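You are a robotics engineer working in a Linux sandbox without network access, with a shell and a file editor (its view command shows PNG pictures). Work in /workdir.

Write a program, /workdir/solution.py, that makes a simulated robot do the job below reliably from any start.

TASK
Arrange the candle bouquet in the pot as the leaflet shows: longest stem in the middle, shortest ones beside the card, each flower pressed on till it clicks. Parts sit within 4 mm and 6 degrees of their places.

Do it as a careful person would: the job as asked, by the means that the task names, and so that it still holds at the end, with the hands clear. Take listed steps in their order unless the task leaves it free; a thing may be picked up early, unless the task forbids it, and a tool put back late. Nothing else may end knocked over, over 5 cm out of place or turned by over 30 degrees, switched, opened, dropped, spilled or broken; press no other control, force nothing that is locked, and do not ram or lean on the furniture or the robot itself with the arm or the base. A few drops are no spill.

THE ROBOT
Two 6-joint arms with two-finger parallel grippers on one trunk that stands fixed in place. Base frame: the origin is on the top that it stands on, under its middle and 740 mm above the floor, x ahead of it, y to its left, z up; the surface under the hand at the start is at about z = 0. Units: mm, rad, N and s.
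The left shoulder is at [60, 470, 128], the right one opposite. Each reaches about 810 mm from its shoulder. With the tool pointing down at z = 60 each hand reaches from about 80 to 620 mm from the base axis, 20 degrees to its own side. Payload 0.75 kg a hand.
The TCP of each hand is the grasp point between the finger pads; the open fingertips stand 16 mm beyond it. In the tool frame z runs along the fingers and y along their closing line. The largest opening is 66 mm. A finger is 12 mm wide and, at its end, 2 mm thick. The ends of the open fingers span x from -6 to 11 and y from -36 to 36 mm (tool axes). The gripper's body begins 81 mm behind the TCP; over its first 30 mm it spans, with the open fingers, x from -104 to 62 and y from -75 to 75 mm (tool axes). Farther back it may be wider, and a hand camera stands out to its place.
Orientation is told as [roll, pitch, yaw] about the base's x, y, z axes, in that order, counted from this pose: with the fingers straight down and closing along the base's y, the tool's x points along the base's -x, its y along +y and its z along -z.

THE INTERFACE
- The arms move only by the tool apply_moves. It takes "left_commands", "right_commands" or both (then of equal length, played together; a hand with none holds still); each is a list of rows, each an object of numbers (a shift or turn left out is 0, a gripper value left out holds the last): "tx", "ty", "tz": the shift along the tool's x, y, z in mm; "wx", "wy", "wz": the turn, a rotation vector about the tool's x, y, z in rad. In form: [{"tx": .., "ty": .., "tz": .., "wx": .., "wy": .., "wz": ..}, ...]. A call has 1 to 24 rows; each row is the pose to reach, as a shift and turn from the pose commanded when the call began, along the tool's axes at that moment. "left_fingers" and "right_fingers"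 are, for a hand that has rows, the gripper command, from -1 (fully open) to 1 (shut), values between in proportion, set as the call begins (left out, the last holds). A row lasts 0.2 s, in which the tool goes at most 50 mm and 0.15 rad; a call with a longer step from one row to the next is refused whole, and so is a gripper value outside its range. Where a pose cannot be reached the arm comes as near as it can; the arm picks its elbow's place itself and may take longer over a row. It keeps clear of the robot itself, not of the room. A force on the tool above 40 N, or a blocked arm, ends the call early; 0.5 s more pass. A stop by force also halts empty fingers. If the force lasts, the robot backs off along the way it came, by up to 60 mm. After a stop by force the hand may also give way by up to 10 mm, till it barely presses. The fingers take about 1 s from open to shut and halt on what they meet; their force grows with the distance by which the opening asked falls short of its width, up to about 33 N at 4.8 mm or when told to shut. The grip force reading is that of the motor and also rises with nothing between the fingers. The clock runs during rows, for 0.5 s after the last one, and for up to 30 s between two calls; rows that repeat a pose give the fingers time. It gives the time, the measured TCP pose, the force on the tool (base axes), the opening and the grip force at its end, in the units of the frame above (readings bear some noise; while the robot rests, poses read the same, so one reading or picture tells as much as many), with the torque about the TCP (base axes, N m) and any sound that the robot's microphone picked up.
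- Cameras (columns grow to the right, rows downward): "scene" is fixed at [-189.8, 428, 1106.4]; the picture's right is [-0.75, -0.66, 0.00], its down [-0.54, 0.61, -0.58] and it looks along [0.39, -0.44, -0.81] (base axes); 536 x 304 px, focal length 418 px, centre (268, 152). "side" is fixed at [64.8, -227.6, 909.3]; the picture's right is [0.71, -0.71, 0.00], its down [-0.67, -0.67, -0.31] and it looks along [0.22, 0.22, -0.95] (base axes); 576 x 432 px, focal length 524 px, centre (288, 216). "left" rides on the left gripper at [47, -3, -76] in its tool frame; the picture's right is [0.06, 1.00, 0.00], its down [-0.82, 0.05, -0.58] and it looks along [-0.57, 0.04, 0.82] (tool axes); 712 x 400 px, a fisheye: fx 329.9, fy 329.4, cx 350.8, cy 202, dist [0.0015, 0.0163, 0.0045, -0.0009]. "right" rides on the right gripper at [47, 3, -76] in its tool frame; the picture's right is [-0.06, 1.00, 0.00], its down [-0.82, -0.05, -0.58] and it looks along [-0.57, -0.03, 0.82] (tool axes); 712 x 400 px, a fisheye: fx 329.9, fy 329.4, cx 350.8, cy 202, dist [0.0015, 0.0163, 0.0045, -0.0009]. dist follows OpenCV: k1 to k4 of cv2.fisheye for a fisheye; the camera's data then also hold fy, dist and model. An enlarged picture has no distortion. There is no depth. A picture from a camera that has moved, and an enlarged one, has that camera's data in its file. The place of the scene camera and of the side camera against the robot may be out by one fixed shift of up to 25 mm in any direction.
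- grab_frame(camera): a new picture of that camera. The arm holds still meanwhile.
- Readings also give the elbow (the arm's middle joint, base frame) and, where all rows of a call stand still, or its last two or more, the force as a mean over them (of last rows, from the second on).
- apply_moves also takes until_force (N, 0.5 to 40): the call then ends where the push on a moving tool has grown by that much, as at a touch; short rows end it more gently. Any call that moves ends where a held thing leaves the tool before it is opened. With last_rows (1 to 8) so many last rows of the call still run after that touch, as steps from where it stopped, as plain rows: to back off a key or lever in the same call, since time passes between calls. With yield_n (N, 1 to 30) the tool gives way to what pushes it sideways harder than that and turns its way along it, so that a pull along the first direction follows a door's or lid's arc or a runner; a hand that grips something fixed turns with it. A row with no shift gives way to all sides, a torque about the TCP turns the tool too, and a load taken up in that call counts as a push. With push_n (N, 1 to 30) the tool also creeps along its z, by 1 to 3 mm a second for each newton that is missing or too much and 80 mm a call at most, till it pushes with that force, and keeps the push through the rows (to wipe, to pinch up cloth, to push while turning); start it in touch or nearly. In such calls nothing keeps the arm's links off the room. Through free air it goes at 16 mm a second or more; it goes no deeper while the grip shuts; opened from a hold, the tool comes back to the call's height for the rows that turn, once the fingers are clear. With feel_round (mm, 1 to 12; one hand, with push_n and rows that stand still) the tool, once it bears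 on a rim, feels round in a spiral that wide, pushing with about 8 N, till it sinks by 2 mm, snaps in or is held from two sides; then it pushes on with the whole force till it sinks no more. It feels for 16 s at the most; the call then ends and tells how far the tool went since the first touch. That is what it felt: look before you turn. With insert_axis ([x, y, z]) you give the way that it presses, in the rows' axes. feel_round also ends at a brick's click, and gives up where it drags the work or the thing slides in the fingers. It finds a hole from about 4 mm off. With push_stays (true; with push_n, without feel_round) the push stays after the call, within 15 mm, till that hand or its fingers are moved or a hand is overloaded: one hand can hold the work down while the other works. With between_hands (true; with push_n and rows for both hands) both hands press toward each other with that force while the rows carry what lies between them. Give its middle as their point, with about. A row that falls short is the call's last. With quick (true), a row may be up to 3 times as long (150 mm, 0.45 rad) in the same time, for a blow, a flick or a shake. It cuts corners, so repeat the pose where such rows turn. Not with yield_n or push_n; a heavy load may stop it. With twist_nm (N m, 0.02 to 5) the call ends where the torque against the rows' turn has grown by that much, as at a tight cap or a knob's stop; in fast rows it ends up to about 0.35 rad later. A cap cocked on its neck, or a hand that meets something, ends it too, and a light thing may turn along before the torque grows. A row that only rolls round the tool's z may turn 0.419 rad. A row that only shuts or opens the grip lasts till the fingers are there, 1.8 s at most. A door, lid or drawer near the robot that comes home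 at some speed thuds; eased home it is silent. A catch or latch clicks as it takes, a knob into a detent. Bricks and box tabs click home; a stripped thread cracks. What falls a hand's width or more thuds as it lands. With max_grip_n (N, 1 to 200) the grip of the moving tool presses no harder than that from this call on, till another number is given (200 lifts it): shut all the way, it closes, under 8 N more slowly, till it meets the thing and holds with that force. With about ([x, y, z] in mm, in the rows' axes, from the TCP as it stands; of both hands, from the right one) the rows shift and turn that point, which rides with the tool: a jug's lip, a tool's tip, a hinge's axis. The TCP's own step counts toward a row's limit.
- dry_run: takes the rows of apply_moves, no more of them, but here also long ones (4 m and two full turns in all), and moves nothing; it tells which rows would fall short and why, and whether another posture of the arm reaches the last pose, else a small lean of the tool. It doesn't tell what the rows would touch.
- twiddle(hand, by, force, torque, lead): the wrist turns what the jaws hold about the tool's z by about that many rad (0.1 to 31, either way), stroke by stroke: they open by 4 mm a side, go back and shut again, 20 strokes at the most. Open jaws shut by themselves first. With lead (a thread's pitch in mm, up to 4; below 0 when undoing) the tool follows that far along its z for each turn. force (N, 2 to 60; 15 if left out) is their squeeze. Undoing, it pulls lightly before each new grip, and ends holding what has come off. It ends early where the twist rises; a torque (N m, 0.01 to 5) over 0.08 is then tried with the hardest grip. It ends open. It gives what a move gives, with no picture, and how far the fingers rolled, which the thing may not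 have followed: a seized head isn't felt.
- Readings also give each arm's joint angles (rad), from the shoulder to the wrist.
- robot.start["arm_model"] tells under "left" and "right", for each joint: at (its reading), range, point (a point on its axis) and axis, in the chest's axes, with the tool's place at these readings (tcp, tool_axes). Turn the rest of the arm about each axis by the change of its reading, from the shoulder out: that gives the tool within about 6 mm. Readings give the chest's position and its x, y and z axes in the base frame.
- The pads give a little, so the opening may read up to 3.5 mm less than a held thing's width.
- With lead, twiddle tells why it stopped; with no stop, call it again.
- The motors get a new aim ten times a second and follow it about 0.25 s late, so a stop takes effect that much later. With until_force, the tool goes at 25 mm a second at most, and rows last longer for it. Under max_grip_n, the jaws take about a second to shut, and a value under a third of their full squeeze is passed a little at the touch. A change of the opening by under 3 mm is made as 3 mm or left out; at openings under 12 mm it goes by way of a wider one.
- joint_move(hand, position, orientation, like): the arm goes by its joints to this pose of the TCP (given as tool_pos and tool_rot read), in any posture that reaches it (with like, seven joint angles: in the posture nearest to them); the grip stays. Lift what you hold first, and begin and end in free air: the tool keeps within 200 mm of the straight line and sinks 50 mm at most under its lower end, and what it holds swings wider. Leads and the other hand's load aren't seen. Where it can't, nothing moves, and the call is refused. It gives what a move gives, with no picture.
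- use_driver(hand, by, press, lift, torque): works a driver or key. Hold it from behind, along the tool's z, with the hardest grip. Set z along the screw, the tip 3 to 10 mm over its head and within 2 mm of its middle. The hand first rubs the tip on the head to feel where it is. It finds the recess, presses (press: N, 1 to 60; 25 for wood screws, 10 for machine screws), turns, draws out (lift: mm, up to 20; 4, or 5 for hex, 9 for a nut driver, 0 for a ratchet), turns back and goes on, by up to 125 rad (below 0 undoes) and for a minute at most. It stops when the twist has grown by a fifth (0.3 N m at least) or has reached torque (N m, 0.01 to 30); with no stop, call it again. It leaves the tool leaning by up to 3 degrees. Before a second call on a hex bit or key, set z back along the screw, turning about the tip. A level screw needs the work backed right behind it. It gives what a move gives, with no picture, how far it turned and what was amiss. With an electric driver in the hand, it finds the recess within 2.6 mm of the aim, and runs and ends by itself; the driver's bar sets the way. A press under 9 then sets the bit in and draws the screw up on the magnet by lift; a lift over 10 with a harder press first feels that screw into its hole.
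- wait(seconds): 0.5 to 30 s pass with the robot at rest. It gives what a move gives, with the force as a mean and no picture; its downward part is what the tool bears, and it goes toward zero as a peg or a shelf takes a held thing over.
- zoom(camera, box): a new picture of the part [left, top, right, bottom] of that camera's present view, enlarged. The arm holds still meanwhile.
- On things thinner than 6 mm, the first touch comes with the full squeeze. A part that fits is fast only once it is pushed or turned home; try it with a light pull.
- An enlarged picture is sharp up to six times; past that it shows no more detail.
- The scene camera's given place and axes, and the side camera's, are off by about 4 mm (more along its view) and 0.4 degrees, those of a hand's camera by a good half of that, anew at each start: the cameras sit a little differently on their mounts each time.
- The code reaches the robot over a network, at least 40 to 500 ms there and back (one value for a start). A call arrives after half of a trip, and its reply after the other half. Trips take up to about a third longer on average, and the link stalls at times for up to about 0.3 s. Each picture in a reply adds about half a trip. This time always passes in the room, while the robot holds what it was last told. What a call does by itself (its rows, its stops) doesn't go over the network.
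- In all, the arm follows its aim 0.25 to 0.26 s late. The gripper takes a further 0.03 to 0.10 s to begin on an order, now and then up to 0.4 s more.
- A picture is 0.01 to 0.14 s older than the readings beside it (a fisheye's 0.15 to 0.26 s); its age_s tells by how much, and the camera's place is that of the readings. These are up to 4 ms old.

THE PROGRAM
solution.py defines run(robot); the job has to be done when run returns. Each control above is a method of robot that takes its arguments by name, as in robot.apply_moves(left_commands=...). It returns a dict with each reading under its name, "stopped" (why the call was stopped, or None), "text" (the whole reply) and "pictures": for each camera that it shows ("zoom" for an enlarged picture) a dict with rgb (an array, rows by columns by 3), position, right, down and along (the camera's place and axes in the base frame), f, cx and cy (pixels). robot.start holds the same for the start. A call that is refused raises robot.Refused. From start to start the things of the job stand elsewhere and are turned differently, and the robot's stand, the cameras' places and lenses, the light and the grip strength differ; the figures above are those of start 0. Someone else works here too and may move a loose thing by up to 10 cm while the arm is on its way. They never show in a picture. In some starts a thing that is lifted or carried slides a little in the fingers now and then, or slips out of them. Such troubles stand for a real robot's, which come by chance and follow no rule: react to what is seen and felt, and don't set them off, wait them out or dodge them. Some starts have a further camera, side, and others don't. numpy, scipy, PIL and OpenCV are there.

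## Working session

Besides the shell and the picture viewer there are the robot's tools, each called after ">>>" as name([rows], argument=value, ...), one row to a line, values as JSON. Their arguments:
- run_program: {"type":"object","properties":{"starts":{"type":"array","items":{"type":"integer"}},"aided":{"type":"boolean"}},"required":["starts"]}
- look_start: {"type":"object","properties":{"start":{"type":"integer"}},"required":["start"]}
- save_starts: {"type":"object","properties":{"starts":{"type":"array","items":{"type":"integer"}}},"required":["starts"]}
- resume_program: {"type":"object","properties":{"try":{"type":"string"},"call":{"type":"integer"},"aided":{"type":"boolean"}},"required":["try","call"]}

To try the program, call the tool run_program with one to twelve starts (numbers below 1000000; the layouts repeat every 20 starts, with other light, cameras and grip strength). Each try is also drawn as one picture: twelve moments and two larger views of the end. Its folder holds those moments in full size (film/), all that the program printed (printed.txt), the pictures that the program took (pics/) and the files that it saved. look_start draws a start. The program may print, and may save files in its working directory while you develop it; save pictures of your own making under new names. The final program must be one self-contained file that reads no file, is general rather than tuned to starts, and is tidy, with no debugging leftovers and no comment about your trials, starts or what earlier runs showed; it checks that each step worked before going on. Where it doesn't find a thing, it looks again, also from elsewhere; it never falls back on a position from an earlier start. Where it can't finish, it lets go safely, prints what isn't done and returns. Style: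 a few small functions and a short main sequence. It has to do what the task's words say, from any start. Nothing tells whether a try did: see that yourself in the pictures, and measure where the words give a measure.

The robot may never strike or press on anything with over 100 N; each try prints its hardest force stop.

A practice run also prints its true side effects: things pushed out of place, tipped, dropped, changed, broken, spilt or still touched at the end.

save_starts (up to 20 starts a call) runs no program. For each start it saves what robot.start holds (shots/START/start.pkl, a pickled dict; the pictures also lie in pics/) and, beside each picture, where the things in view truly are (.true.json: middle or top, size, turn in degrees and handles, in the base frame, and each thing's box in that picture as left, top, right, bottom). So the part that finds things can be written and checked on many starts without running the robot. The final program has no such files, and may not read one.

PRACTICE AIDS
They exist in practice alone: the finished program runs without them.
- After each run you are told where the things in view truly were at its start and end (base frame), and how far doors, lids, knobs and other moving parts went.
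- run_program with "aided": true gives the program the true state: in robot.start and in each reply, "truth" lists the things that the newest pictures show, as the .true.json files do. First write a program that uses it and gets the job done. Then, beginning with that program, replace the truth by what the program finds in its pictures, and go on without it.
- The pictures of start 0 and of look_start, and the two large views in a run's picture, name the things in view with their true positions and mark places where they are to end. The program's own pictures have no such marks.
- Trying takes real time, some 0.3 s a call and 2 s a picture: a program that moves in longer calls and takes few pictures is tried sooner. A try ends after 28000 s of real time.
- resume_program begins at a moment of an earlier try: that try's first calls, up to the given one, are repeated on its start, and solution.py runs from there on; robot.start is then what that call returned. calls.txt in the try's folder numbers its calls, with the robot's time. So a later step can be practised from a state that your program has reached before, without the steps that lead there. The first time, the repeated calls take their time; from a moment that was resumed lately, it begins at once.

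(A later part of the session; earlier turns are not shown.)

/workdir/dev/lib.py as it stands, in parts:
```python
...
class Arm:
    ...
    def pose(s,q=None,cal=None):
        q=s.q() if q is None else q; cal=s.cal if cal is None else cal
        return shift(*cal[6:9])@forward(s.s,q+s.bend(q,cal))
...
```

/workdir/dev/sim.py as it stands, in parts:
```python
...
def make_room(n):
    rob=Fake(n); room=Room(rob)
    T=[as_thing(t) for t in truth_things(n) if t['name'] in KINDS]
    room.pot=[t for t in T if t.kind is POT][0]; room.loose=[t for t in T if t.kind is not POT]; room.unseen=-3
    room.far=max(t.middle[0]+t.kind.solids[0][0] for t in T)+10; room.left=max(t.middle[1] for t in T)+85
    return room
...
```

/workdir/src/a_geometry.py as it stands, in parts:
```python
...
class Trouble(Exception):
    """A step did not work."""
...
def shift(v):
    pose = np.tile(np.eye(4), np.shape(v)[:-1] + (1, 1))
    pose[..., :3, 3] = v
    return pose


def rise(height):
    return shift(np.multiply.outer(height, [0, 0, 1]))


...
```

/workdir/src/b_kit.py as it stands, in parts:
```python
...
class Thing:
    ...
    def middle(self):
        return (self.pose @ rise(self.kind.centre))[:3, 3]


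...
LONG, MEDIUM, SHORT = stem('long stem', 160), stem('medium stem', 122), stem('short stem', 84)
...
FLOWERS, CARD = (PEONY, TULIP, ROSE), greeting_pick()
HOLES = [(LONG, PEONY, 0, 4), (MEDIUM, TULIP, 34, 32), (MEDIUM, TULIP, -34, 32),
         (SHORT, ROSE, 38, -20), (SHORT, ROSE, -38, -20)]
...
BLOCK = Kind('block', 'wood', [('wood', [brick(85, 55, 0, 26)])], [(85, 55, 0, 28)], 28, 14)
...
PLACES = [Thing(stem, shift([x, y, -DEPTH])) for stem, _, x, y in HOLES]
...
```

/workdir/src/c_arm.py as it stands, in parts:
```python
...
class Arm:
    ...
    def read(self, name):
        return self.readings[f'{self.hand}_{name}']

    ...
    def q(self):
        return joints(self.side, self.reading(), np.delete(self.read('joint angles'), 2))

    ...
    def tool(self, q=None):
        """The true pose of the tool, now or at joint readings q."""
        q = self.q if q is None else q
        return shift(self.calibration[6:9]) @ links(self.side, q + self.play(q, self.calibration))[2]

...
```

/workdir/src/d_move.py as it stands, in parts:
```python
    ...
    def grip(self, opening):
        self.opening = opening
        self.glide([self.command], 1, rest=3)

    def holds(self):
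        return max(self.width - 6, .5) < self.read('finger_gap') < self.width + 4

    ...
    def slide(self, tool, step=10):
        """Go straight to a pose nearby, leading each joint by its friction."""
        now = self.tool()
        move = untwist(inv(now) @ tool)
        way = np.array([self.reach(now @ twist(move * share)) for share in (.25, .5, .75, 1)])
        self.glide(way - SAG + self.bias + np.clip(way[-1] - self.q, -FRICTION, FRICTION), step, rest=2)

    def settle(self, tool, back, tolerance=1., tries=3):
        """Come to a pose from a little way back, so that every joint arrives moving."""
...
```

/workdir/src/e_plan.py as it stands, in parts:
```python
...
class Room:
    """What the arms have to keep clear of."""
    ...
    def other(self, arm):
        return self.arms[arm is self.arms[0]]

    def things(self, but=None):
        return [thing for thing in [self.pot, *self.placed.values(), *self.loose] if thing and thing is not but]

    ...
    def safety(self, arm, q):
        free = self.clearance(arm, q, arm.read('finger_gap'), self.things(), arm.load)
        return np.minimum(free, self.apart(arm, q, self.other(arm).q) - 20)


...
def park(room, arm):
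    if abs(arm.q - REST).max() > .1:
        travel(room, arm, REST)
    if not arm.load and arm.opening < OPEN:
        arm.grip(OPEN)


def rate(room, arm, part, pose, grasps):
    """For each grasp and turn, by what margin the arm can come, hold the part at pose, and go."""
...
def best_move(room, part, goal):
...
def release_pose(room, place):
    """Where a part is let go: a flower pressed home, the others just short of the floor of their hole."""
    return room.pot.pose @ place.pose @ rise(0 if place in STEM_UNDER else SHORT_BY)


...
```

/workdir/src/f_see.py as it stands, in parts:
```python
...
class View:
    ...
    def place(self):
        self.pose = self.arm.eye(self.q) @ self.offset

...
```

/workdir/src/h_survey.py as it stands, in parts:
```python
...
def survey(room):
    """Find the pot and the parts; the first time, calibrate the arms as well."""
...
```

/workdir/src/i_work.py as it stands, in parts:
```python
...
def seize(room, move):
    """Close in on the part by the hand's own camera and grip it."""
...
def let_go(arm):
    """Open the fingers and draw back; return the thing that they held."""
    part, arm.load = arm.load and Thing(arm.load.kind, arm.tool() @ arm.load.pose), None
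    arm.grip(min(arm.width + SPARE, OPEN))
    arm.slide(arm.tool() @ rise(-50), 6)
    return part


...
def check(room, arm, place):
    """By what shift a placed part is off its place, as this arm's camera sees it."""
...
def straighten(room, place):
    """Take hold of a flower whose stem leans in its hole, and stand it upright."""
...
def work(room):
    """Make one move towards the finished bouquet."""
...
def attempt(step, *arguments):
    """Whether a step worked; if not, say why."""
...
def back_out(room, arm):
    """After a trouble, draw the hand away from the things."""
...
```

```bash
cd /workdir && cat src/h_survey.py src/i_work.py
```

```text
# ---------------------------------------------------------------- finding the parts

def hulls(room, views):
    """For each colour, the cells over the table that most views show in it, placed things left out."""
    cells, colours = TABLE.reshape(-1, 3), ('leaf', 'pink', 'purple', 'yellow', 'wood', 'white')
    votes = np.zeros((len(cells), len(colours)), np.int8)
    for view in views:
        least = view.tone[..., 2] - norm(view.tone[..., :2], axis=-1)
        bright = (ndimage.white_tophat(least, 25) > .2) & (likeness(view.tone, 'white') > 1.3)
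        masks = [likeness(view.tone, colour) > .6 for colour in colours[:-1]] + [bright]
        seen = np.dstack([cv2.dilate(mask.astype(np.uint8), np.ones((3, 3))) for mask in masks]) > 0
        dark, clay = (likeness(view.tone, colour) > .5 for colour in ('dark', 'clay'))
        ballots = np.where(seen, 2, np.where(np.array([dark, dark | clay])[..., None], 0, -3)).astype(np.int8)
        for part in np.array_split(np.arange(len(cells)), 8):
            spots = view.project(cells[part])
            part, (u, v) = part[view.shows(spots)], spots[view.shows(spots)].round().astype(int).T
            votes[part] += ballots[(cells[part, 2] < POT_TOP).astype(int), v, u]
    found = {}
    for colour, count in zip(colours, votes.T):
        points = cells[count > 4].astype(float)
        for thing in [room.pot, *room.placed.values()]:
            points = points[distance(thing, points) > (2 if thing is room.pot else 10)]
        found[colour] = points
    return found


def clusters(points, least):
    """The groups of cells that nearly adjoin."""
    cells, mask = tuple(((points - TABLE[0, 0, 0]) / 4).round().astype(int).T), np.zeros(TABLE.shape[:3], bool)
    mask[cells] = True
    labels = ndimage.label(ndimage.binary_dilation(mask), np.ones((3, 3, 3)))[0][cells]
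    return [points[labels == label] for label in np.flatnonzero(np.bincount(labels) >= least)]


def blobs(group):
    """The middles of the round heaps in a group of cells."""
    while len(group) > 150:
        middle = group[np.argmax((cdist(group[::9], group) < 18).sum(1)) * 9]
        for _ in range(4):
            middle = group[norm(group - middle, axis=1) < 26].mean(0)
        yield middle
        group = group[norm(group - middle, axis=1) > 32]


def attitudes(kind, middle, count):
    """A flower standing there, or lying in any of count directions."""
    leans = [np.eye(4)] + [spin(2 * np.pi * i / count) @ pitch(np.pi / 2) for i in range(count)]
    return [Thing(kind, shift(middle) @ lean @ rise(-kind.centre)) for lean in leans]


def guesses(colour, group):
    """For each thing that may have given these cells, the poses that it may have."""
    middle, size = group.mean(0), np.ptp(group, axis=0)
    axis, level = (np.linalg.eigh(np.cov(group.T[:n]))[1][:, -1] for n in (3, 2))
    heading = spin(np.arctan2(level[1], level[0]))
    if colour == 'wood':
        return [[Thing(BLOCK, shift([*middle[:2], 0]) @ heading)]] * (len(group) > 3000)
    if colour == 'white':
        leans = [spin(angle, 1, 2) @ rise(-53) for angle in (0, 1.57, -1.57)]
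        return [[Thing(CARD, shift(middle) @ heading @ lean) for lean in leans]] * int(28 < norm(size) < 90)
    if colour == 'leaf':
        along, top = (group - middle) @ axis, group[:, 2].max()
        standing = size[2] > .6 * norm(size[:2])
        kind = min((LONG, MEDIUM, SHORT), key=lambda kind: abs(kind.length - (top - 2 if standing else np.ptp(along))))
        ends = [(middle + along.max() * axis, axis), (middle + along.min() * axis, -axis)]
        ends += [([*middle[:2], kind.length + 6], np.array([0, 0, 1]))] * int(standing)
        return [[Thing(kind, pointing(*end) @ rise(-kind.length)) for end in ends]]
    kind = next(kind for kind in KIT if kind.colour == colour)
    return [attitudes(kind, middle, 5) for middle in blobs(group)] if size.max() < 110 else []


def find_parts(room, views):
    """Note the loose things; return the kinds that are missing."""
    missing, room.loose = list(KIT), []
    options = [things for colour, points in hulls(room, views).items() for group in clusters(points, 15)
               for things in guesses(colour, group)]
    options += [[Thing(place.kind, room.pot.pose @ place.pose)] for place, stem in STEM_UNDER.items()
                if stem in room.placed and place not in room.placed]
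    found = [best_fit(things, views, [5, 4, .04, .1], things[0].kind.centre, shake=1, reaches=(12, 8, 6, 5))
             for things in options]
    for thing in [*room.placed] + [arm.load for arm in room.arms if arm.load]:
        missing.remove(thing.kind)
    for thing, match in sorted(found, key=lambda result: -result[1] - (result[0].kind is BLOCK)):
        points = corners(thing)
        rests = min(points[:, 2].min(), *(distance(other, points).min() for other in room.things())) < 14
        alone = all(norm(thing.middle - other.middle) > 20 for other in room.loose if other.kind is not BLOCK)
        if match > .22 and thing.kind in missing and rests and alone:
            missing.remove(thing.kind)
            room.loose.append(thing)
    return missing


def find_placed(room, views):
    """Note which places are filled. A flower counts only if it has clicked."""
    for place in PLACES:
        if any(STEM_UNDER.get(other) is place for other in room.placed):
            continue
        part = room.placed.get(place, Thing(place.kind, room.pot.pose @ place.pose))
        match = best_fit([part], views, [2, 1, .01, .01], shake=1, reaches=(6, 4, 3))[1]
        if match > .45 and place not in STEM_UNDER:
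            room.placed[place] = part
        elif match < .12:
            room.placed.pop(place, None)


def survey(room):
    """Find the pot and the parts; the first time, calibrate the arms as well."""
    for arm in room.arms:
        park(room, arm)
    room.unseen = max([190] + [corners(part)[:, 2].max() + 10 for part in room.placed.values()])
    room.loose = []
    views, sightings = sweep(room), {arm: [] for arm in room.arms}
    find_pot(room, views)
    if not room.calibrated:
        calibrate(room, sightings, (40, 80), 4)
        for view in views:
            view.place()
    find_placed(room, views)
    if find_parts(room, views):
        find_parts(room, views + sweep(room))
    room.unseen = -3
    room.far = max(room.far, *(thing.middle[0] + thing.kind.solids[0][0] + 10 for thing in room.things()))
    if not room.calibrated:
        room.left = max(thing.middle[1] for thing in room.things()) + 85
        calibrate(room, sightings, (20, 45), 3)
        room.calibrated = True


def watch(room, arm):
    """Make sure, with this arm's camera as it stands, that no bare table shows where a thing should be."""
    view = View(room, arm)
    for thing in room.pot, *room.loose:
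        if thing.kind is POT or thing.kind in FLOWERS:
            spots = view.project(corners(thing, 12))
            if (likeness(view.sample(spots[None])[0], 'table') & view.shows(spots)).mean() > .3:
                raise Trouble(f'the {thing.kind.name} is not where it was')


def stands(flower, views):
    """Whether the flower opens upwards: there the folds of its petals cast fine shadows, while its side is smooth."""
    points, folds = flower.middle + lathe((2, 14), (5, 13), (7, 12)), []
    for view in views:
        scale = view.camera['f'] / norm(view.pose[:3, 3] - flower.middle)
        fine, coarse = (cv2.GaussianBlur(view.tone[..., 2], (0, 0), size * scale) for size in (.3, 1))
        spots = view.project(points).astype(np.float32)[None]
        folds.append(cv2.remap(abs(fine - coarse), spots[..., 0], spots[..., 1], cv2.INTER_LINEAR).clip(0, .1))
    return np.mean(folds) > .025


def turned(thing, turn):
    """The thing, turned about its middle."""
    return Thing(thing.kind, thing.pose @ rise(thing.kind.centre) @ turn @ rise(-thing.kind.centre))


def refit(guesses, views, tilt=.2):
    kind = guesses[0].kind
    thing, match = best_fit(guesses, views, [5, 4, tilt, .4], kind.centre, shake=1, reaches=(8, 5, 4, 3, 2, 1.5))
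    if match < .25:
        raise Trouble(f'the {kind.name} is not where it was')
    return thing, match


def inspect(room, part):
    """Measure a loose part from close by."""
    arm, views, is_flower = room.arms[int(part.middle[1] < 0)], [], part.kind in FLOWERS
    park(room, room.other(arm))
    for slopes in (50, 70) if is_flower else (35, 55), (30, 50):
        views.append(look(room, arm, [part], slopes, [view.pose for view in views]))
        watch(room, room.other(arm))
        found = refit(attitudes(part.kind, part.middle, 8) if is_flower else [part, turned(part, pitch(np.pi))], views)[0]
    if is_flower and stands(found, views):
        found = refit(attitudes(part.kind, found.middle, 0), views, 1e-4)[0]
    elif is_flower:
        views.append(look(room, arm, [found], (30, 60), [view.pose for view in views]))
        found = refit(attitudes(part.kind, found.middle, 16)[1:], views, .05)[0]
    part.pose = found.pose


# ---------------------------------------------------------------- the work

def approach(room, arm, tool, offset):
    """Travel to the pose offset from the tool pose, in the posture that was rated for it."""
    travel(room, arm, arm.solve(offset, arm.solve(tool, np.zeros(6))))


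def seize(room, move):
    """Close in on the part by the hand's own camera and grip it."""
    arm, part, grasp = move.arm, move.part, move.grasp
    park(room, room.other(arm))
    arm.width = grasp.width
    arm.grip(grasp.width + SPARE)
    approach(room, arm, part.pose @ grasp.tool, part.pose @ grasp.tool @ rise(-50))
    for back in (22, 0):
        watch(room, room.other(arm))
        view = View(room, arm, corners(part))
        part.pose, match = fit(part, [view], [2, 1, .005, .02], part.kind.centre, reaches=(6, 4, 3, 2, 1.5))
        if match < .2:
            raise Trouble(f'the {part.kind.name} is not where it was')
        tool = part.pose @ grasp.tool @ rise(-back)
        arm.settle(tool, -15 * tool[:3, 2], 3 if back else 1.2)
    arm.grip(0)
    arm.grip(0)
    if not arm.holds():
        raise Trouble(f'the {part.kind.name} is not between the fingers')


def take(room, move):
    seize(room, move)
    room.loose.remove(move.part)
    arm, start = move.arm, move.arm.tool()
    arm.load = Thing(move.part.kind, inv(start) @ move.part.pose)
    for height in 8, 22, 45:
        arm.slide(rise(height) @ start, 4)
    watch(room, room.other(arm))


def margins(room, arm, goal):
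    """By what margin the arm can set its load down at goal, for each turn of the load."""
    return rate(room, arm, arm.load, goal, [Grasp(inv(arm.load.pose), arm.width, 0)])[0]


def hover(room, arm, goal, height):
    """Carry the load to height over goal, turned as suits the arm best."""
    park(room, room.other(arm))
    free = margins(room, arm, goal)
    if free.max() < -2:
        raise Trouble(f'the {arm.load.kind.name} cannot be set down as it is held')
    arm.load.pose = arm.load.pose @ inv(arm.load.kind.turns[free.argmax()])
    tool = goal @ inv(arm.load.pose)
    approach(room, arm, tool, rise(height) @ tool)


def let_go(arm):
    """Open the fingers and draw back; return the thing that they held."""
    part, arm.load = arm.load and Thing(arm.load.kind, arm.tool() @ arm.load.pose), None
    arm.grip(min(arm.width + SPARE, OPEN))
    arm.slide(arm.tool() @ rise(-50), 6)
    return part


def put_down(room, arm, spot=None):
    """Put the load on the table: on the spot given, or where that is easiest."""
    if spot is None:
        spot = max(free_spots(room, arm.load.kind, 16), key=lambda spot: margins(room, arm, spot).max() + 3 * spot[2, 2])
    hover(room, arm, spot, 30)
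    arm.lower(spot @ inv(arm.load.pose), 10)
    room.loose.append(let_go(arm))
    park(room, arm)


def support(room, place):
    return room.placed[STEM_UNDER[place]] if place in STEM_UNDER else room.pot


def entry(room, place):
    """The pose of a part as it meets its hole or its peg."""
    pose = room.pot.pose @ place.pose @ rise(DEPTH)
    if place in STEM_UNDER:
        stem = support(room, place)
        pose[:3, 3] = carry(stem.pose, [[0, 0, stem.kind.length]])[0]
    return pose


def two_views(room, arm, things, slopes, frame=None):
    first = look(room, arm, things, slopes, frame=frame)
    return [first, look(room, arm, things, slopes, [first.pose], frame)]


def find_again(room, thing, views):
    """Correct the place of the pot, or of a stem in it, by the views."""
    if thing is room.pot:
        pose, match = fit(thing, views, [3, .01, 1e-4, .02], shake=1.5)
    else:
        pose, match = fit(thing, views, [3, 1, .01, .001], thing.kind.length, shake=1)
    if match < .35:
        raise Trouble(f'the {thing.kind.name} is not where it was')
    if thing is room.pot:
        move_pot(room, pose)
    thing.pose = pose


def measure(room, arm, place):
    """Let the other hand see the load over its place, and correct both; tell how large the correction is."""
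    (load,), under, gate = room.held(), support(room, place), entry(room, place)
    before = gate @ inv(arm.load.pose)
    frame = np.r_[corners(load), corners(under)[6:] if under is room.pot else carry(gate, lathe((9, -50)))]
    views = two_views(room, room.other(arm), [load, under], (20, 45) if under is room.pot else (0, 25), frame)
    find_again(room, under, views)
    for view in views:
        view.pose = arm.tool() @ inv(view.other_tool) @ view.pose
    (load,), pivot = room.held(), inv(arm.load.pose)[2, 3]
    fits = [best_fit([load], views, spread, pivot, reaches=(reach, 8, 5, 3, 2, 1.5))
            for spread, reach in (([3, 3, .003 if place in STEM_UNDER else .05, .05], 5), ([6, 6, .2, .1], 16))]
    slid = fits[1][1] > fits[0][1] + .1 and (place not in STEM_UNDER or fits[1][0].pose[:3, 2] @ load.pose[:3, 2] < .992)
    load, match = fits[int(slid)]
    if match < .35:
        raise Trouble(f'the {place.kind.name} is not in the hand as it was')
    arm.load.pose = inv(arm.tool()) @ load.pose
    return norm(untwist(inv(entry(room, place)) @ before @ arm.load.pose) * [1, 1, .4, 40, 40, 20])


def line_up(room, arm, place):
    """Bring the load to just over its entry, and correct its pose till the pictures agree with it."""
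    correction = np.inf
    for _ in range(6):
        close = correction < 8
        if close:
            arm.settle(entry(room, place) @ rise(7) @ inv(arm.load.pose), [0, 0, 15], 1.5)
        else:
            hover(room, arm, release_pose(room, place), 25 + (PEG if place in STEM_UNDER else DEPTH - SHORT_BY))
        correction = measure(room, arm, place)
        if close and correction < 2.5:
            return arm.settle(entry(room, place) @ rise(5) @ inv(arm.load.pose), [0, 0, 15], .8, 4)
    raise Trouble(f'the {place.kind.name} does not come into line')


def set_in(room, arm, place):
    """Lower a stem or the card into its hole."""
    if arm.lower(release_pose(room, place) @ inv(arm.load.pose), 12, 4) > 8:
        raise Trouble(f'the {place.kind.name} does not go into its hole')


def press_on(room, arm, place):
    """Slide a flower onto its peg and press till it clicks; then ease off, with the stem upright."""
    room.readings['clicked'] = False
    home = entry(room, place) @ rise(-PEG) @ inv(arm.load.pose)
    if arm.lower(rise(2) @ home, 12, 3) > 4:
        raise Trouble(f'the {place.kind.name} does not go onto its peg')
    arm.lower(rise(-15) @ home, 36, 3)
    if not room.readings['clicked']:
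        raise Trouble(f'the {place.kind.name} does not click')
    room.readings['clicked'] = False
    arm.creep(rise(1) @ home)


def check(room, arm, place):
    """By what shift a placed part is off its place, as this arm's camera sees it."""
    part = room.placed[place]
    views = two_views(room, arm, [part, room.pot], (20, 40), np.r_[corners(part), corners(room.pot)[6:]])
    find_again(room, room.pot, views)
    part.pose, match = fit(part, views, [3, 3, .015 if place in STEM_UNDER else .04, .04], part.kind.centre)
    if match < .3 or part.pose[2, 2] < np.cos(np.radians(6)):
        raise Trouble(f'the {part.kind.name} is not in its place')
    return part.middle - Thing(place.kind, room.pot.pose @ place.pose).middle


def deliver(room, arm, place):
    line_up(room, arm, place)
    (press_on if place in STEM_UNDER else set_in)(room, arm, place)
    room.placed[place], room.setbacks = Thing(place.kind, room.pot.pose @ place.pose), 0
    let_go(arm)
    park(room, arm)
    check(room, room.other(arm), place)


def straighten(room, place):
    """Take hold of a flower whose stem leans in its hole, and stand it upright."""
    move = best_move(room, room.placed[place], room.pot.pose @ place.pose)
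    arm = move.arm
    seize(room, move)
    for _ in range(4):
        off = check(room, room.other(arm), place) * [1, 1, 0]
        if norm(off) < 1:
            break
        arm.settle(shift(-off) @ arm.tool(), [0, 0, 6], .6)
    arm.grip(arm.width + 2)
    let_go(arm)
    park(room, arm)


def card_fits_last(room):
    """Whether a hand can still reach the slot when all flowers are on."""
    full = copy(room)
    full.placed = {place: Thing(place.kind, room.pot.pose @ place.pose) for place in PLACES[:-1]}
    full.loose = [thing for thing in room.loose if thing.kind not in FLOWERS]
    return all(plan(full, card, PLACES[-1]).merit > -4 for card in room.loose if card.kind is CARD)


def next_place(room):
    """The place that is due, and the parts for it; of two places alike, the one farther from the parts."""
    kind = next(place.kind for place in PLACES if place not in room.placed)
    if kind is PEONY and (any(thing.kind is CARD for thing in room.held()) or not card_fits_last(room)):
        kind = CARD
    parts = [part for part in room.loose if part.kind is kind]
    places = [place for place in PLACES if place.kind is kind and place not in room.placed]
    return max(places, key=lambda place: sum(norm(release_pose(room, place)[:3, 3] - part.middle) for part in parts)), parts


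def work(room):
    """Make one move towards the finished bouquet."""
    place, parts = next_place(room)
    for arm in room.arms:
        if arm.load and arm.load.kind is place.kind and room.setbacks % 3:
            return deliver(room, arm, place)
        if arm.load:
            return put_down(room, arm)
    if not parts:
        raise Trouble(f'no {place.kind.name} is to be seen')
    part = max(parts, key=lambda part: best_move(room, part, release_pose(room, place)).merit)
    inspect(room, part)
    move = plan(room, part, place)
    if move.merit < -10:
        raise Trouble(f'the {part.kind.name} cannot be brought to its place')
    take(room, move)
    if move.place:
        deliver(room, move.arm, place)
    else:
        put_down(room, move.arm, move.spot)


def attempt(step, *arguments):
    """Whether a step worked; if not, say why."""
    try:
        step(*arguments)
        return True
    except Trouble as trouble:
        print(f'Trouble: {trouble}.')
        return False


def back_out(room, arm):
    """After a trouble, draw the hand away from the things."""
    if arm.load and arm.holds():
        arm.slide(rise(40) @ arm.tool(), 6)
    elif arm.load or room.safety(arm, arm.q[None])[0] < 18:
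        let_go(arm)


def arrange(room):
    survey(room)
    for _ in range(3 * len(PLACES)):
        if len(room.placed) < len(PLACES):
            work(room)


def run(robot):
    room = Room(robot)
    while room.setbacks < 7 and not attempt(arrange, room):
        room.setbacks += 1
        for arm in room.arms:
            attempt(back_out, room, arm)
    for arm in room.arms:
        if arm.load:
            attempt(put_down, room, arm)
        attempt(park, room, arm)
    undone = [place.kind.name for place in PLACES if place not in room.placed]
    print(f"Not done: {', '.join(undone)}." if undone else 'The bouquet is finished.')
```

```bash
cd /workdir && cat dev/rec.py dev/dry.py dev/t4.py dev/sim.py; ls runs
```

```text
# ---- development only
import pickle, os, json, time, sys, traceback
np.set_printoptions(suppress=True,linewidth=200,precision=1)
LOG=open('log.txt','w')
ROBOT=None; ROOM=None
def log(*a): print(f"{ROBOT.n:4d} {ROBOT.last['time_s']:6.0f}s",*a,file=LOG,flush=True)
class Rec:
    def __init__(s,robot): s.r=robot; s.start=robot.start; s.Refused=robot.Refused; s.n=0; s.truth=robot.start.get('truth'); s.last=robot.start; s.all={}
    def __getattr__(s,name):
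        def f(**kw):
            s.n+=1; r=getattr(s.r,name)(**kw); s.truth=r.get('truth',s.truth)
            if 'time_s' in r: s.last=r
            if r.get('stopped') or r.get('heard'): log('  #',name,r.get('stopped'),r.get('heard'))
            if name in('grab_frame','zoom'):
                for p in r.get('pictures',{}).values(): s.rgb=p['rgb']
            return r
        return f
_init=View.__init__
def _view(s,room,arm,*a,**k):
    _init(s,room,arm,*a,**k); s.n=arm.robot.n; s.truth=arm.robot.truth
    os.makedirs('views',exist_ok=True); cv2.imwrite(f'views/{s.n:04d}.jpg',arm.robot.rgb[...,::-1],[cv2.IMWRITE_JPEG_QUALITY,97,cv2.IMWRITE_JPEG_SAMPLING_FACTOR,cv2.IMWRITE_JPEG_SAMPLING_FACTOR_444])
    pickle.dump(dict(hand=arm.hand,q=s.q,camera=s.camera,offset=s.offset,pose=s.pose,white=arm.white,truth=s.truth,tool=arm.tool(),cal=arm.calibration,
      state=dict(pot=ROOM.pot and ROOM.pot.pose,loose=[(t.kind.name,t.pose) for t in ROOM.loose],placed={PLACES.index(p):t.pose for p,t in ROOM.placed.items()},far=ROOM.far,left=ROOM.left,
      arms={a.hand:dict(q=a.q,cal=a.calibration,mount=a.mount,gap=a.read('finger_gap'),width=a.width,load=a.load and (a.load.kind.name,a.load.pose)) for a in ROOM.arms})),open(f'views/{s.n:04d}.pkl','wb'))
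View.__init__=_view
KINDS={'long flower stem':LONG,'medium flower stem':MEDIUM,'short flower stem':SHORT,'greeting pick':CARD,'pink peony candle':PEONY,'purple tulip candle':TULIP,'yellow rose candle':ROSE,'terracotta pot':POT,'stem block':BLOCK}
def true(kind,near):
    L=[t for t in ROBOT.truth or [] if KINDS.get(t['name']) is kind]
    if not L: return None
    t=min(L,key=lambda t:norm(np.array(t['centre'])-near)); return '(%d %d %d y%d t%d)'%(*t['centre'],t['yaw'],t['tilt'])
def true_off(place):
    T=ROBOT.truth or []; p=[t for t in T if KINDS.get(t['name']) is POT]; L=[t for t in T if KINDS.get(t['name']) is place.kind]
    if not(p and L): return ''
    P=shift([*p[0]['centre'][:2],75])@spin(np.radians(p[0]['yaw'])); g=(P@place.pose@rise(place.kind.length/2))[:3,3]
    t=min(L,key=lambda t:norm(t['centre']-g)); return 'true %.1f t%d'%(norm(t['centre']-g),t['tilt'])
def say(t):
    c=(t.pose@rise(t.kind.length/2))[:3,3]; a=t.pose[:3,2]; tilt=np.degrees(np.arccos(np.clip(a[2],-1,1)))
    yaw=np.degrees(np.arctan2(a[1],a[0]) if tilt>30 else np.arctan2(t.pose[1,0],t.pose[0,0]))
    return '%s[%.1f %.1f %.1f y%.0f t%.1f]%s'%(t.kind.name[:5],*c,yaw,tilt,true(t.kind,c) or '')
def wrap(name,before=None,after=None,owner=None):
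    f=getattr(owner,name) if owner else globals()[name]
    def g(*a,**k):
        if before: before(*a,**k)
        r=f(*a,**k)
        if after: after(r,*a,**k)
        return r
    setattr(owner,name,g) if owner else globals().__setitem__(name,g)
def _room(r,s,robot):
    global ROOM; ROOM=s
wrap('__init__',after=_room,owner=Room)
def caller(n=3): return sys._getframe(n).f_code.co_name
def _fit(r,thing,views,*a,**k):
    if caller() in('seize','find_again','check'): log('    fit',caller(),[v.n for v in views],say(Thing(thing.kind,r[0])),'m%.2f'%r[1],'d',untwist(inv(thing.pose)@r[0])*[1,1,1,57.3,57.3,57.3])
wrap('fit',after=_fit)
def _best(r,things,views,*a,**k):
    if caller() in('measure','refit','calibrate') or caller()=='find_placed' and r[1]>.1: log('    best',caller(),[v.n for v in views][-3:],say(r[0]),'m%.2f'%r[1],'d',untwist(inv(things[0].pose)@r[0].pose)*[1,1,1,57.3,57.3,57.3])
wrap('best_fit',after=_best)
wrap('find_pot',after=lambda r,room,views:log('pot',say(room.pot),[v.n for v in views]))
wrap('find_parts',after=lambda r,room,views:log('parts',' '.join(say(t) for t in room.loose),'MISSING',[k.name for k in r]))
wrap('survey',before=lambda room:log('SURVEY'),after=lambda r,room:log('surveyed',say(room.pot),'far %.0f left %.0f'%(room.far,room.left),len(room.placed),'cpu %.0f'%time.process_time()))
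wrap('plan',after=lambda m,room,part,place:log('PLAN',say(part),m.arm.hand,'merit %.1f tilt %.0f z %.0f w %.0f'%(m.merit,np.degrees(np.arccos(-m.grasp.tool[2,2])),m.grasp.tool[2,3],m.grasp.width),PLACES.index(place),'' if m.place else 'RELAY %s'%m.spot[:3,3]))
wrap('take',after=lambda r,room,m:log('  took gap',m.arm.read('finger_gap'),m.arm.read('force')))
wrap('settle',after=lambda r,s,tool,*a,**k:log('    settle',s.tool()[:3,3]-tool[:3,3],s.read('force')),owner=Arm)
wrap('lower',after=lambda r,s,tool,*a,**k:log('    lower',s.tool()[:3,3]-tool[:3,3],s.read('force'),'gap',s.read('finger_gap')),owner=Arm)
wrap('straighten',before=lambda room,place:log('# STRAIGHTEN',PLACES.index(place)))
wrap('creep',after=lambda r,s,tool:log('    creep',s.tool()[:3,3]-tool[:3,3],s.read('force')),owner=Arm)
wrap('measure',after=lambda r,*a:log('    corr %.1f'%r))
wrap('let_go',before=lambda arm:log('  let go',arm.hand,arm.read('force'),arm.read('finger_gap')))
wrap('check',after=lambda r,room,arm,place:log('CHECK',PLACES.index(place),'%.1f'%norm(r),r,true_off(place)))
wrap('__init__',after=lambda r,s,*a:None,owner=Arm)
def _trouble(s,*a): Exception.__init__(s,*a); isinstance(s,Refusal) and 'no way there' in a[0] or log('TROUBLE',*a,[f.name for f in traceback.extract_stack() if f.name not in('g','<module>','_trouble')][-5:])
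Trouble.__init__=_trouble
_run=run
def run(robot):
    global ROBOT; ROBOT=Rec(robot)
    try: _run(ROBOT)
    except Exception: log(traceback.format_exc())
    log('END',len(ROOM.placed),'cpu %.0f'%time.process_time())
def restore(robot,run,n,start):
    """the room as it was at view n of an earlier try"""
    global ROBOT; d=pickle.load(open(f'/workdir/runs/{run}/views/{n:04d}.pkl','rb')); S=d['state']; ROBOT=Rec(robot); NAMES={k.name:k for k in KINDS.values()}
    first=pickle.load(open(f'/workdir/shots/{start}/start.pkl','rb')); ROBOT.start=dict(robot.start,pictures=first['pictures'])
    room=Room(ROBOT); room.unseen=-3; room.far,room.left=S['far'],S['left']; room.calibrated=True
    room.pot=Thing(POT,S['pot']); room.loose=[Thing(NAMES[n],p) for n,p in S['loose']]; room.placed={PLACES[i]:Thing(PLACES[i].kind,p) for i,p in S['placed'].items()}
    for a in room.arms:
        A=S['arms'][a.hand]; a.calibration,a.mount,a.width=A['cal'],A['mount'],A['width']; a.load=A['load'] and Thing(NAMES[A['load'][0]],A['load'][1]); a.opening=0 if a.load else A['gap']
        for f in sorted(glob.glob(f'/workdir/runs/{run}/views/*.pkl')):
            e=pickle.load(open(f,'rb'))
            if e['hand']==a.hand: a.white=e['white']; break
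    return room
import glob
exec(open('/workdir/dev/sim.py').read())
class View:
    def __init__(s,room,arm,points=None,border=0): s.room=room; s.pose=arm.eye(arm.q); s.other_tool=room.other(arm).tool(); s.arm=arm
def fit(thing,*a,**k): return thing.pose,1.
def watch(*a): pass
def upside_down(*a): return 0
def refit(g,*a): return g[0],1.
def stands(f,v): return f.pose[2,2]>.9
Arm.holds=lambda s:True
_grip=Arm.grip
def _g(s,o): _grip(s,o)
Arm.glide_=Arm.glide
def _glide(s,way,step,rest=0):
    s.command=way[-1]; s.robot.r=dict(s.robot.r,**{s.hand+'_finger_gap':max(s.opening,s.width)}); s.readings.update(s.robot.put(s.hand,s.command)); s.readings['clicked']=False
Arm.glide=_glide
def _go(s,tool,*a,**k): s.glide([s.reach(tool)-SAG],1); return 0
Arm.slide=Arm.settle=Arm.creep=_go
def _lower(s,tool,force,*a):
    if force>30: tool=rise(15)@tool
    _go(s,tool); s.readings['clicked']=force>30; return 0
Arm.lower=_lower
def snapshot(room,arm): return dict(pot=room.pot.pose,loose=[(t.kind.name,t.pose) for t in room.loose],placed={PLACES.index(p):t.pose for p,t in room.placed.items()},far=room.far,left=room.left,
      arms={a.hand:dict(q=a.q,cal=a.calibration,mount=a.mount,gap=a.read('finger_gap'),width=a.width,load=a.load and (a.load.kind.name,a.load.pose)) for a in room.arms})
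PROBLEMS=[]; STATS=[]
_travel=travel
def travel(room,arm,*goals):
    if goals and not passable(room,arm,arm.q,goals[0],room.safety(arm,np.array([arm.q,goals[0]])),40): PROBLEMS.append((snapshot(room,arm),arm.hand,goals[0],sys._getframe(1).f_code.co_name))
    return _travel(room,arm,*goals)
_plan=plan
def plan(room,part,place):
    m=_plan(room,part,place); STATS.append('%d%s%s%.0f'%(PLACES.index(place),m.arm.hand[0],'' if m.place else 'R',m.merit)); return m
if __name__=='__main__':
  for n in map(int,sys.argv[1:]):
    room=make_room(n); t=time.process_time(); STATS.clear(); PROBLEMS.clear()
    for a in room.arms: a.glide([REST-SAG],1)
    for _ in range(25):
        if len(room.placed)==11 or room.setbacks>3: break
        try: work(room)
        except Trouble as e:
            import traceback; STATS.append('<%s %s>'%(e,[f.name for f in traceback.extract_tb(e.__traceback__)][2:-2])); room.setbacks+=1
            for a in room.arms: a.glide([REST-SAG],1)
    print(n,len(room.placed),'cpu %.0f'%(time.process_time()-t),*STATS,flush=True); pickle.dump(PROBLEMS,open(f'/tmp/prob{n}.pkl','wb'))
def run(robot):
    room=restore(robot,'017_start10',980,10); L,R=room.arms; place=PLACES[5]
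    try:
      for k in range(5):
        off=check(room,L,place); park(room,L)
        if norm(off[:2])<3:
            log('# lean it'); move=best_move(room,room.placed[place],room.pot.pose@place.pose); seize(room,move); a=RANDOM.uniform(0,7)
            move.arm.settle(shift([4*np.cos(a),4*np.sin(a),0])@move.arm.tool(),[0,0,6],1); let_go(move.arm); park(room,move.arm); check(room,L,place); park(room,L)
        straighten(room,place); park(room,L); park(room,R)
      check(room,L,place); L.call('wait',seconds=30); L.call('wait',seconds=30); check(room,L,place)
    except Exception: log(traceback.format_exc())
import glob,json,pickle,time,sys
exec(''.join(open(f).read() for f in sorted(glob.glob('/workdir/src/*.py'))))
np.set_printoptions(suppress=True,linewidth=200,precision=1)
KINDS={'long flower stem':LONG,'medium flower stem':MEDIUM,'short flower stem':SHORT,'greeting pick':CARD,'pink peony candle':PEONY,'purple tulip candle':TULIP,'yellow rose candle':ROSE,'terracotta pot':POT,'stem block':BLOCK}
def truth_things(n):
    out=[]
    for f in sorted(glob.glob(f'/workdir/shots/{n}/pics/*.true.json')):
        for t in json.load(open(f))['things']:
            if not any(t['name']==o['name'] and t['centre']==o['centre'] for o in out): out.append(t)
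    return out
def as_thing(t):
    k=KINDS[t['name']]; c=np.array(t['centre']); y=np.radians(t['yaw'])
    if k is POT: return Thing(k,shift([c[0],c[1],75])@spin(y))
    if k is BLOCK: return Thing(k,shift([c[0],c[1],0])@spin(y+np.pi/2))
    if t['tilt']>45: return Thing(k,pointing(c,np.array([np.cos(y),np.sin(y),0]))@rise(-k.length/2))
    return Thing(k,shift(c)@spin(y)@rise(-k.length/2))
def make_room(n):
    rob=Fake(n); room=Room(rob)
    T=[as_thing(t) for t in truth_things(n) if t['name'] in KINDS]
    room.pot=[t for t in T if t.kind is POT][0]; room.loose=[t for t in T if t.kind is not POT]; room.unseen=-3
    room.far=max(t.middle[0]+t.kind.solids[0][0] for t in T)+10; room.left=max(t.middle[1] for t in T)+85
    return room
def load_view(run,n):
    d=pickle.load(open(f'/workdir/runs/{run}/views/{n:04d}.pkl','rb')); v=View.__new__(View); v.__dict__.update(d); v.n=n
    v.rgb=cv2.imread(f'/workdir/runs/{run}/views/{n:04d}.'+('png' if run<'015' else 'jpg'))[...,::-1]; v.tone=(tones(v.rgb)-d['white']).astype(np.float32); return v
def overlay(v,kind,pose,reach=2,im=None):
    im=v.rgb[...,::-1].copy() if im is None else im; f=edges(v,pose,kind,reach); uv=v.project(f[:,:3]); sc=v.camera['f']/carry(inv(v.pose),f[:,:3])[:,2]
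    for p,r,s in zip(uv,f,sc):
        cv2.circle(im,tuple(np.round(p).astype(int)),2,(0,255,0) if np.isfinite(r[5]) else (255,0,0) if r[6] else (0,0,255),-1)
        if np.isfinite(r[5]): cv2.line(im,tuple(np.round(p).astype(int)),tuple(np.round(p+r[3:5]*r[5]*s).astype(int)),(0,255,255),1)
    return im
def sheet(ims,cols,w,out='/tmp/m.png'):
    ims=[cv2.resize(i[::-1,::-1],(w,w*i.shape[0]//i.shape[1]),interpolation=cv2.INTER_AREA) for i in ims]; h=max(i.shape[0] for i in ims); ims=[np.pad(i,((0,h-i.shape[0]),(0,0),(0,0))) for i in ims]
    while len(ims)%cols: ims.append(ims[0]*0)
    cv2.imwrite(out,np.vstack([np.hstack(ims[i:i+cols]) for i in range(0,len(ims),cols)]))
def true_thing(v,kind,near):
    L=[t for t in v.truth if KINDS.get(t['name']) is kind]
    return as_thing(min(L,key=lambda t:norm(np.array(t['centre'])-near))) if L else None

class Fake:
    class Refused(Exception): pass
    def __init__(s,n): s.start=pickle.load(open(f'/workdir/shots/{n}/start.pkl','rb')); s.r=dict(s.start); s.r['stopped']=None; s.moves=0; s.cmd={}
    def put(s,h,q):
        s.cmd[h]=q; q=q+SAG; T=links(SIDES[h],q)[2]; s.r=dict(s.r); s.r[h+'_tool_pos']=T[:3,3]; s.r[h+'_tool_rot']=Rotation.from_matrix(T[:3,:3]@DOWNWARD).as_euler('xyz'); s.r[h+'_joint angles']=np.insert(q,2,0); s.moves+=1; return s.r
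    def joint_move(s,hand,position,orientation,like): return s.put(hand,np.delete(like,2))
    def wait(s,seconds): return s.r
    def apply_moves(s,**kw):
        for h in SIDES:
            if h+'_commands' in kw:
                r=kw[h+'_commands'][-1]; q=s.cmd[h]; s.r=dict(s.r); s.r[h+'_finger_gap']=33*(1-kw[h+'_fingers'])
                return s.put(h,joints(SIDES[h],links(SIDES[h],q)[2]@twist([r[k] for k in('tx','ty','tz','wx','wy','wz')]),q))
def load_sweep(run,st,state='state2.pkl'):
    S=pickle.load(open(f'/workdir/runs/{run}/{state}','rb')); room=Room(Fake(st%20)); A={a.hand:a for a in room.arms}
    for h,a in A.items(): a.calibration=S['cal'][h]
    V=[load_view(run,n) for n in S['sweep']]
    for v in V:
        a=A[v.hand]; c=a.calibration; a.calibration=v.cal; fix=inv(a.eye(v.q)@v.offset)@v.pose; a.calibration=c   # the mount of that start
        v.pose=a.eye(v.q)@v.offset@fix
    room.pot=Thing(POT,S['pot']); return room,V
def plot_hulls(H,room):
    im=np.full((760,560+200,3),90,np.uint8); C=dict(green=(0,200,0),pink=(200,150,255),purple=(255,80,150),yellow=(0,220,255),wood=(60,110,160),white=(255,255,255))
    for c in ('wood','green','pink','purple','yellow','white'):
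        for x,y,z in H[c]: cv2.rectangle(im,(int(x)-1,int(380-y)-1),(int(x)+2,int(380-y)+2),C[c],-1); cv2.rectangle(im,(int(560+z)-1,int(380-y)-1),(int(560+z)+2,int(380-y)+2),C[c],-1)
    cv2.circle(im,(int(room.pot.pose[0,3]),int(380-room.pot.pose[1,3])),62,(0,80,255),1); return im
NAMES={k.name:k for k in KINDS.values()}
def state_room(v):
    S=v.state; room=Room(Fake(0)); room.unseen=-3; room.far,room.left=S['far'],S['left']; room.calibrated=True
    room.pot=Thing(POT,S['pot']); room.loose=[Thing(NAMES[n],p) for n,p in S['loose']]; room.placed={PLACES[i]:Thing(PLACES[i].kind,p) for i,p in S['placed'].items()}
    for a in room.arms:
        A=S['arms'][a.hand]; a.calibration,a.mount,a.width=A['cal'],A['mount'],A['width']; a.load=A['load'] and Thing(NAMES[A['load'][0]],A['load'][1])
        a.command=A['q']-SAG; a.robot.r=dict(a.robot.r,**{a.hand+'_finger_gap':A['gap']}); room.readings.update(a.robot.put(a.hand,a.command))
        if a.hand==v.hand: v.arm=a
    return room
def numbers(run,a=0,b=9999): return [n for n in sorted(int(f[-8:-4]) for f in glob.glob(f'/workdir/runs/{run}/views/*.pkl')) if a<=n<=b]
def load_scene(run,ns):
    """room at the last view, and the views with their hands"""
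    V=[load_view(run,n) for n in ns]
    for v in V:
        room=state_room(v); v.hands=np.vstack([a.body() for a in room.arms]); v.other_tool=room.other(v.arm).tool()
    for v in V: v.room=room; v.arm=[a for a in room.arms if a.hand==v.hand][0]
    return room,V
def overlay(v,kind,pose,reach=2,im=None):
    im=v.rgb[...,::-1].copy() if im is None else im; f=edges(v,pose,kind,reach,others(v.room,Thing(kind,pose))); uv=v.project(f[:,:3]); sc=v.camera['f']/carry(inv(v.pose),f[:,:3])[:,2]
    for p,r,s in zip(uv,f,sc):
        cv2.circle(im,tuple(np.round(p).astype(int)),2,(0,255,0) if np.isfinite(r[5]) else (0,0,255),-1)
        if np.isfinite(r[5]): cv2.line(im,tuple(np.round(p).astype(int)),tuple(np.round(p+r[3:5]*r[5]*s).astype(int)),(0,255,255),1)
    return im
002_start3
003_start3
004_start3
005_start3
005_start5
006_start3
007_start3
008_start3
009_start3
010_start3
011_start3
012_start3
013_start3
014_start0
014_start11
014_start15
014_start18
014_start4
014_start7
015_start0
015_start10
015_start3
015_start5
016_start0
017_start0
017_start10
017_start3
017_start5
018_start10
```

```bash
cd /workdir && cp -r src old/src_c && python3 - <<'E'
import re
p='src/i_work.py'; s=open(p).read()
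a=s.index('def straighten(room, place):'); b=s.index('def card_fits_last')
s=s[:a]+'''def straighten(room, place):
    """Take hold of a flower whose stem leans in its hole, and stand it upright."""
    move = best_move(room, room.placed[place], room.pot.pose @ place.pose)
    if move.merit < -4:
        raise Trouble(f'the {place.kind.name} leans and cannot be reached')
    seize(room, move)
    arm, height = move.arm, move.arm.tool()[2, 3]
    for _ in range(4):
        x, y, _ = check(room, room.other(arm), place)
        if np.hypot(x, y) < 1.4:
            break
        arm.settle(shift([-x, -y, height - arm.tool()[2, 3]]) @ arm.tool(), [0, 0, 6], .6)
    arm.grip(arm.width + 2)
    let_go(arm)
    park(room, arm)


def review(room):
    """Measure the flowers and the card, and straighten the worst, till all are in their places."""
    arm = room.arms[int(room.pot.middle[1] < 0)]
    for _ in range(5):
        park(room, room.other(arm))
        off = {place: norm(check(room, arm, place) * [1, 1, .5]) for place in PLACES[len(HOLES):]}
        if max(off.values()) < 3.2:
            return
        straighten(room, max(off, key=off.get))
    raise Trouble('a flower keeps leaning')


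'''+s[b:]
a=s.index('def back_out(room, arm):')
s=s[:a]+'''def back_out(room, arm):
    """After a trouble, draw the hand away from the things."""
    near = room.safety(arm, arm.q[None])[0] < 18
    if arm.load and arm.holds():
        if near:
            arm.slide(rise(40) @ arm.tool(), 6)
    elif arm.load or near:
        let_go(arm)


def arrange(room):
    survey(room)
    for _ in range(3 * len(PLACES)):
        if len(room.placed) == len(PLACES):
            return review(room)
        work(room)
    raise Trouble('the parts do not come to their places')


def run(robot):
    room = Room(robot)
    while not (finished := attempt(arrange, room)) and room.setbacks < 6:
        room.setbacks += 1
        for arm in room.arms:
            attempt(back_out, room, arm)
    for arm in room.arms:
        attempt(back_out, room, arm)
        if arm.load:
            attempt(put_down, room, arm)
        attempt(park, room, arm)
    undone = [place.kind.name for place in PLACES if place not in room.placed] or ['the last check of the flowers']
    print('The bouquet is finished.' if finished else f"Not done: {', '.join(undone)}.")
'''
open(p,'w').write(s)
E
(OMP_NUM_THREADS=1 timeout 570 python3 dev/dry.py 0 7 11 15 4 18 14 17 > /tmp/d1.txt 2>&1 &) ; OMP_NUM_THREADS=1 timeout 570 python3 dev/dry.py 19 1 2 6 8 9 12 13 16 > /tmp/d2.txt 2>&1; cat /tmp/d1.txt /tmp/d2.txt
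```

```text
0 11 cpu 46 0l7 1r6 <no free way for the right arm ['take', 'seize', 'approach']> 1r6 <no free way for the right arm ['take', 'seize', 'approach']> 1r6 2l7 3l6 4l5 10l6 5r8 7l5 6r7 9l8 8r8 10l6
7 11 cpu 35 0l7 1r7 2l7 3l7 4l5 10l6 5r8 7l8 6r7 9l8 8r8 10l6
11 11 cpu 40 0l8 2l8 1l8 4l7 3l7 10lR-21 10l-9 <out of reach ['deliver', 'let_go']> 5r8 6l8 7r7 8l8 9r8
15 5 cpu 35 0l8 2r8 1l7 4r7 3l5 10l-26 10l-26 <the greeting pick cannot be brought to its place []> 10l-26 10l-26 <the greeting pick cannot be brought to its place []> 10l-26 10l-26 <the greeting pick cannot be brought to its place []> 10l-26 10l-26 <the greeting pick cannot be brought to its place []>
4 11 cpu 39 0l8 1l8 2l7 3r5 4l7 10lR-1 5r8 6l7 7l7 8r8 9r8 10lR-1 10r2
18 11 cpu 44 0l7 2l8 1l7 3r-2 4l5 10lR-1 5r8 6rR5 6l8 7l7 8r8 9r8 10lR-1 10r2
14 11 cpu 42 0l8 1l7 2l7 3l7 4l6 10l5 5r8 7l7 6r7 9r8 8r8 10l5
17 11 cpu 36 0l7 1l7 2l7 3l7 4l7 10l6 5r8 7l8 6r7 9l8 8r8 10l6
19 11 cpu 38 0l7 1r7 2l7 3l7 4l5 10l5 5r8 7l7 6r7 9r8 8r8 10l5
1 11 cpu 38 0l8 2l7 1l8 4l7 3l6 10l6 5r8 6r7 7r7 9l8 8r8 10l6
2 11 cpu 34 0l7 1l6 2l7 3l7 4l7 10l6 5r8 7l3 6r7 9l8 8r8 10l6
6 11 cpu 35 0l8 1r8 2l7 3l5 4l6 10l5 5r8 7l7 6r7 9l8 8r8 10l5
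8 11 cpu 33 0l7 1l7 2l7 3l6 4l5 10l5 5r8 7l7 6r7 9l8 8r8 10l5
9 11 cpu 32 0l7 1l7 2l7 3l7 4l5 10l6 5r8 7l7 6r7 9l8 8r8 10l6
12 11 cpu 35 0l7 1l7 2l7 3l6 4l5 10l6 5r8 7l7 6r7 9l8 8r8 10l6
13 11 cpu 39 0l7 1r8 2l7 3l7 4l5 10r5 5r8 7r7 6r7 9r8 8r8 10r5
16 11 cpu 35 0l8 1r7 2l8 3l7 4l7 10l5 5r8 7l8 6r7 9l8 8r8 10l5
```

```bash
cd /workdir && cat > /tmp/c15.py <<'E'
exec(open('/workdir/dev/sim.py').read())
for n in (4,11,15,18,0):
    room=make_room(n); card=[t for t in room.loose if t.kind is CARD][0]; blk=[t for t in room.loose if t.kind is BLOCK][0]
    P=room.pot.pose; print(n,'pot',P[:2,3],'yaw %.0f'%np.degrees(np.arctan2(P[1,0],P[0,0])),'slot',(P@PLACES[-1].pose)[:2,3],'card',card.middle,'yaw %.0f'%np.degrees(np.arctan2(card.pose[1,0],card.pose[0,0])),'block',blk.middle,'%.0f'%np.degrees(np.arctan2(blk.pose[1,0],blk.pose[0,0])))
    for stage in (0,1,3,5,10):
        room.placed={p:Thing(p.kind,P@p.pose) for p in PLACES[:stage]}; keep=room.loose
        room.loose=[t for t in keep if t.kind in (BLOCK,CARD) or (t.kind in FLOWERS and stage<10) or (stage==0) or (stage==1 and t.kind is not LONG) or (stage==3 and t.kind is SHORT)]
        out=[]
        for arm in room.arms:
            pick,put=(rate(room,arm,card,p,CARD.grasps).max(1) for p in (card.pose,release_pose(room,PLACES[-1])))
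            out.append('%s pick %.1f put %.1f both %.1f'%(arm.hand,pick.max(),put.max(),np.minimum(pick,put).max()))
        print('   stage',stage,*out); room.loose=keep
E
python3 /tmp/c15.py; ls shots/15/pics
```

```text
4 pot [393.  26.] yaw -2 slot [391.4 -20. ] card [215. 158.  58.] yaw -85 block [272. 191.  14.] 5
   stage 0 left pick 9.2 put 9.4 both 9.1 right pick 9.1 put 9.4 both 9.1
   stage 1 left pick 9.2 put 9.3 both 8.1 right pick 9.1 put 9.4 both 8.8
   stage 3 left pick 9.2 put 8.8 both 7.9 right pick 9.1 put 9.4 both 8.1
   stage 5 left pick 9.4 put 0.1 both 0.1 right pick 9.1 put 8.3 both 0.1
   stage 10 left pick 9.4 put -4.2 both -4.2 right pick 9.1 put 7.9 both -4.2
11 pot [307.  71.] yaw 75 slot [351.4  59.1] card [235. 197.  58.] yaw -74 block [285. 240.  14.] 16
   stage 0 left pick 9.2 put 9.4 both 9.2 right pick 7.9 put 9.1 both 7.9
   stage 1 left pick 8.5 put 9.2 both 0.7 right pick -4.2 put 8.8 both -4.2
   stage 3 left pick 9.1 put 8.8 both 6.9 right pick -4.2 put 8.5 both -4.2
   stage 5 left pick 9.2 put 0.1 both 0.1 right pick -4.2 put 0.1 both -4.2
   stage 10 left pick 9.2 put -4.6 both -4.6 right pick -4.2 put -2.0 both -4.2
15 pot [448.  10.] yaw 97 slot [493.7  15.6] card [186.  12.  58.] yaw -84 block [243.  46.  14.] 6
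   stage 0 left pick 9.2 put 9.4 both -4.2 right pick 9.2 put 9.4 both 8.6
   stage 1 left pick 9.2 put 9.0 both -4.2 right pick 9.2 put 9.2 both 8.6
   stage 3 left pick 9.2 put 8.4 both 6.1 right pick 9.2 put 8.8 both 8.5
   stage 5 left pick 9.2 put -4.2 both -4.2 right pick 9.2 put -4.2 both -4.2
   stage 10 left pick 9.2 put -4.2 both -4.2 right pick 9.2 put -4.2 both -4.2
18 pot [389.  21.] yaw -2 slot [387.4 -25. ] card [352. 133.  58.] yaw -90 block [412. 161.  14.] 0
   stage 0 left pick 9.2 put 9.4 both 8.6 right pick 5.5 put 9.4 both 5.5
   stage 1 left pick 9.2 put 9.3 both 0.9 right pick -4.2 put 9.4 both -4.2
   stage 3 left pick 8.2 put 8.8 both 7.2 right pick -4.2 put 9.4 both -4.2
   stage 5 left pick 9.4 put 0.1 both 0.1 right pick -4.2 put 8.2 both -4.2
   stage 10 left pick 9.4 put -4.2 both -4.2 right pick -4.2 put 7.9 both -4.2
0 pot [368. -29.] yaw -88 slot [322.  -30.6] card [287. 122.  58.] yaw -89 block [347. 152.  14.] 1
   stage 0 left pick 9.2 put 9.4 both 9.1 right pick 9.2 put 9.4 both 9.2
   stage 1 left pick 9.2 put 9.4 both 7.8 right pick 9.2 put 9.4 both 8.4
   stage 3 left pick 9.2 put 9.4 both 7.8 right pick 9.2 put 9.4 both 7.7
   stage 5 left pick 9.4 put 8.1 both 8.1 right pick 9.2 put 8.1 both 7.6
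   stage 10 left pick 9.4 put 7.7 both 7.7 right pick 8.6 put 7.8 both 5.0
000_left.json
000_left.png
000_left.true.json
000_right.json
000_right.png
000_right.true.json
000_scene.json
000_scene.png
000_scene.true.json
000_side.json
000_side.png
000_side.true.json
```

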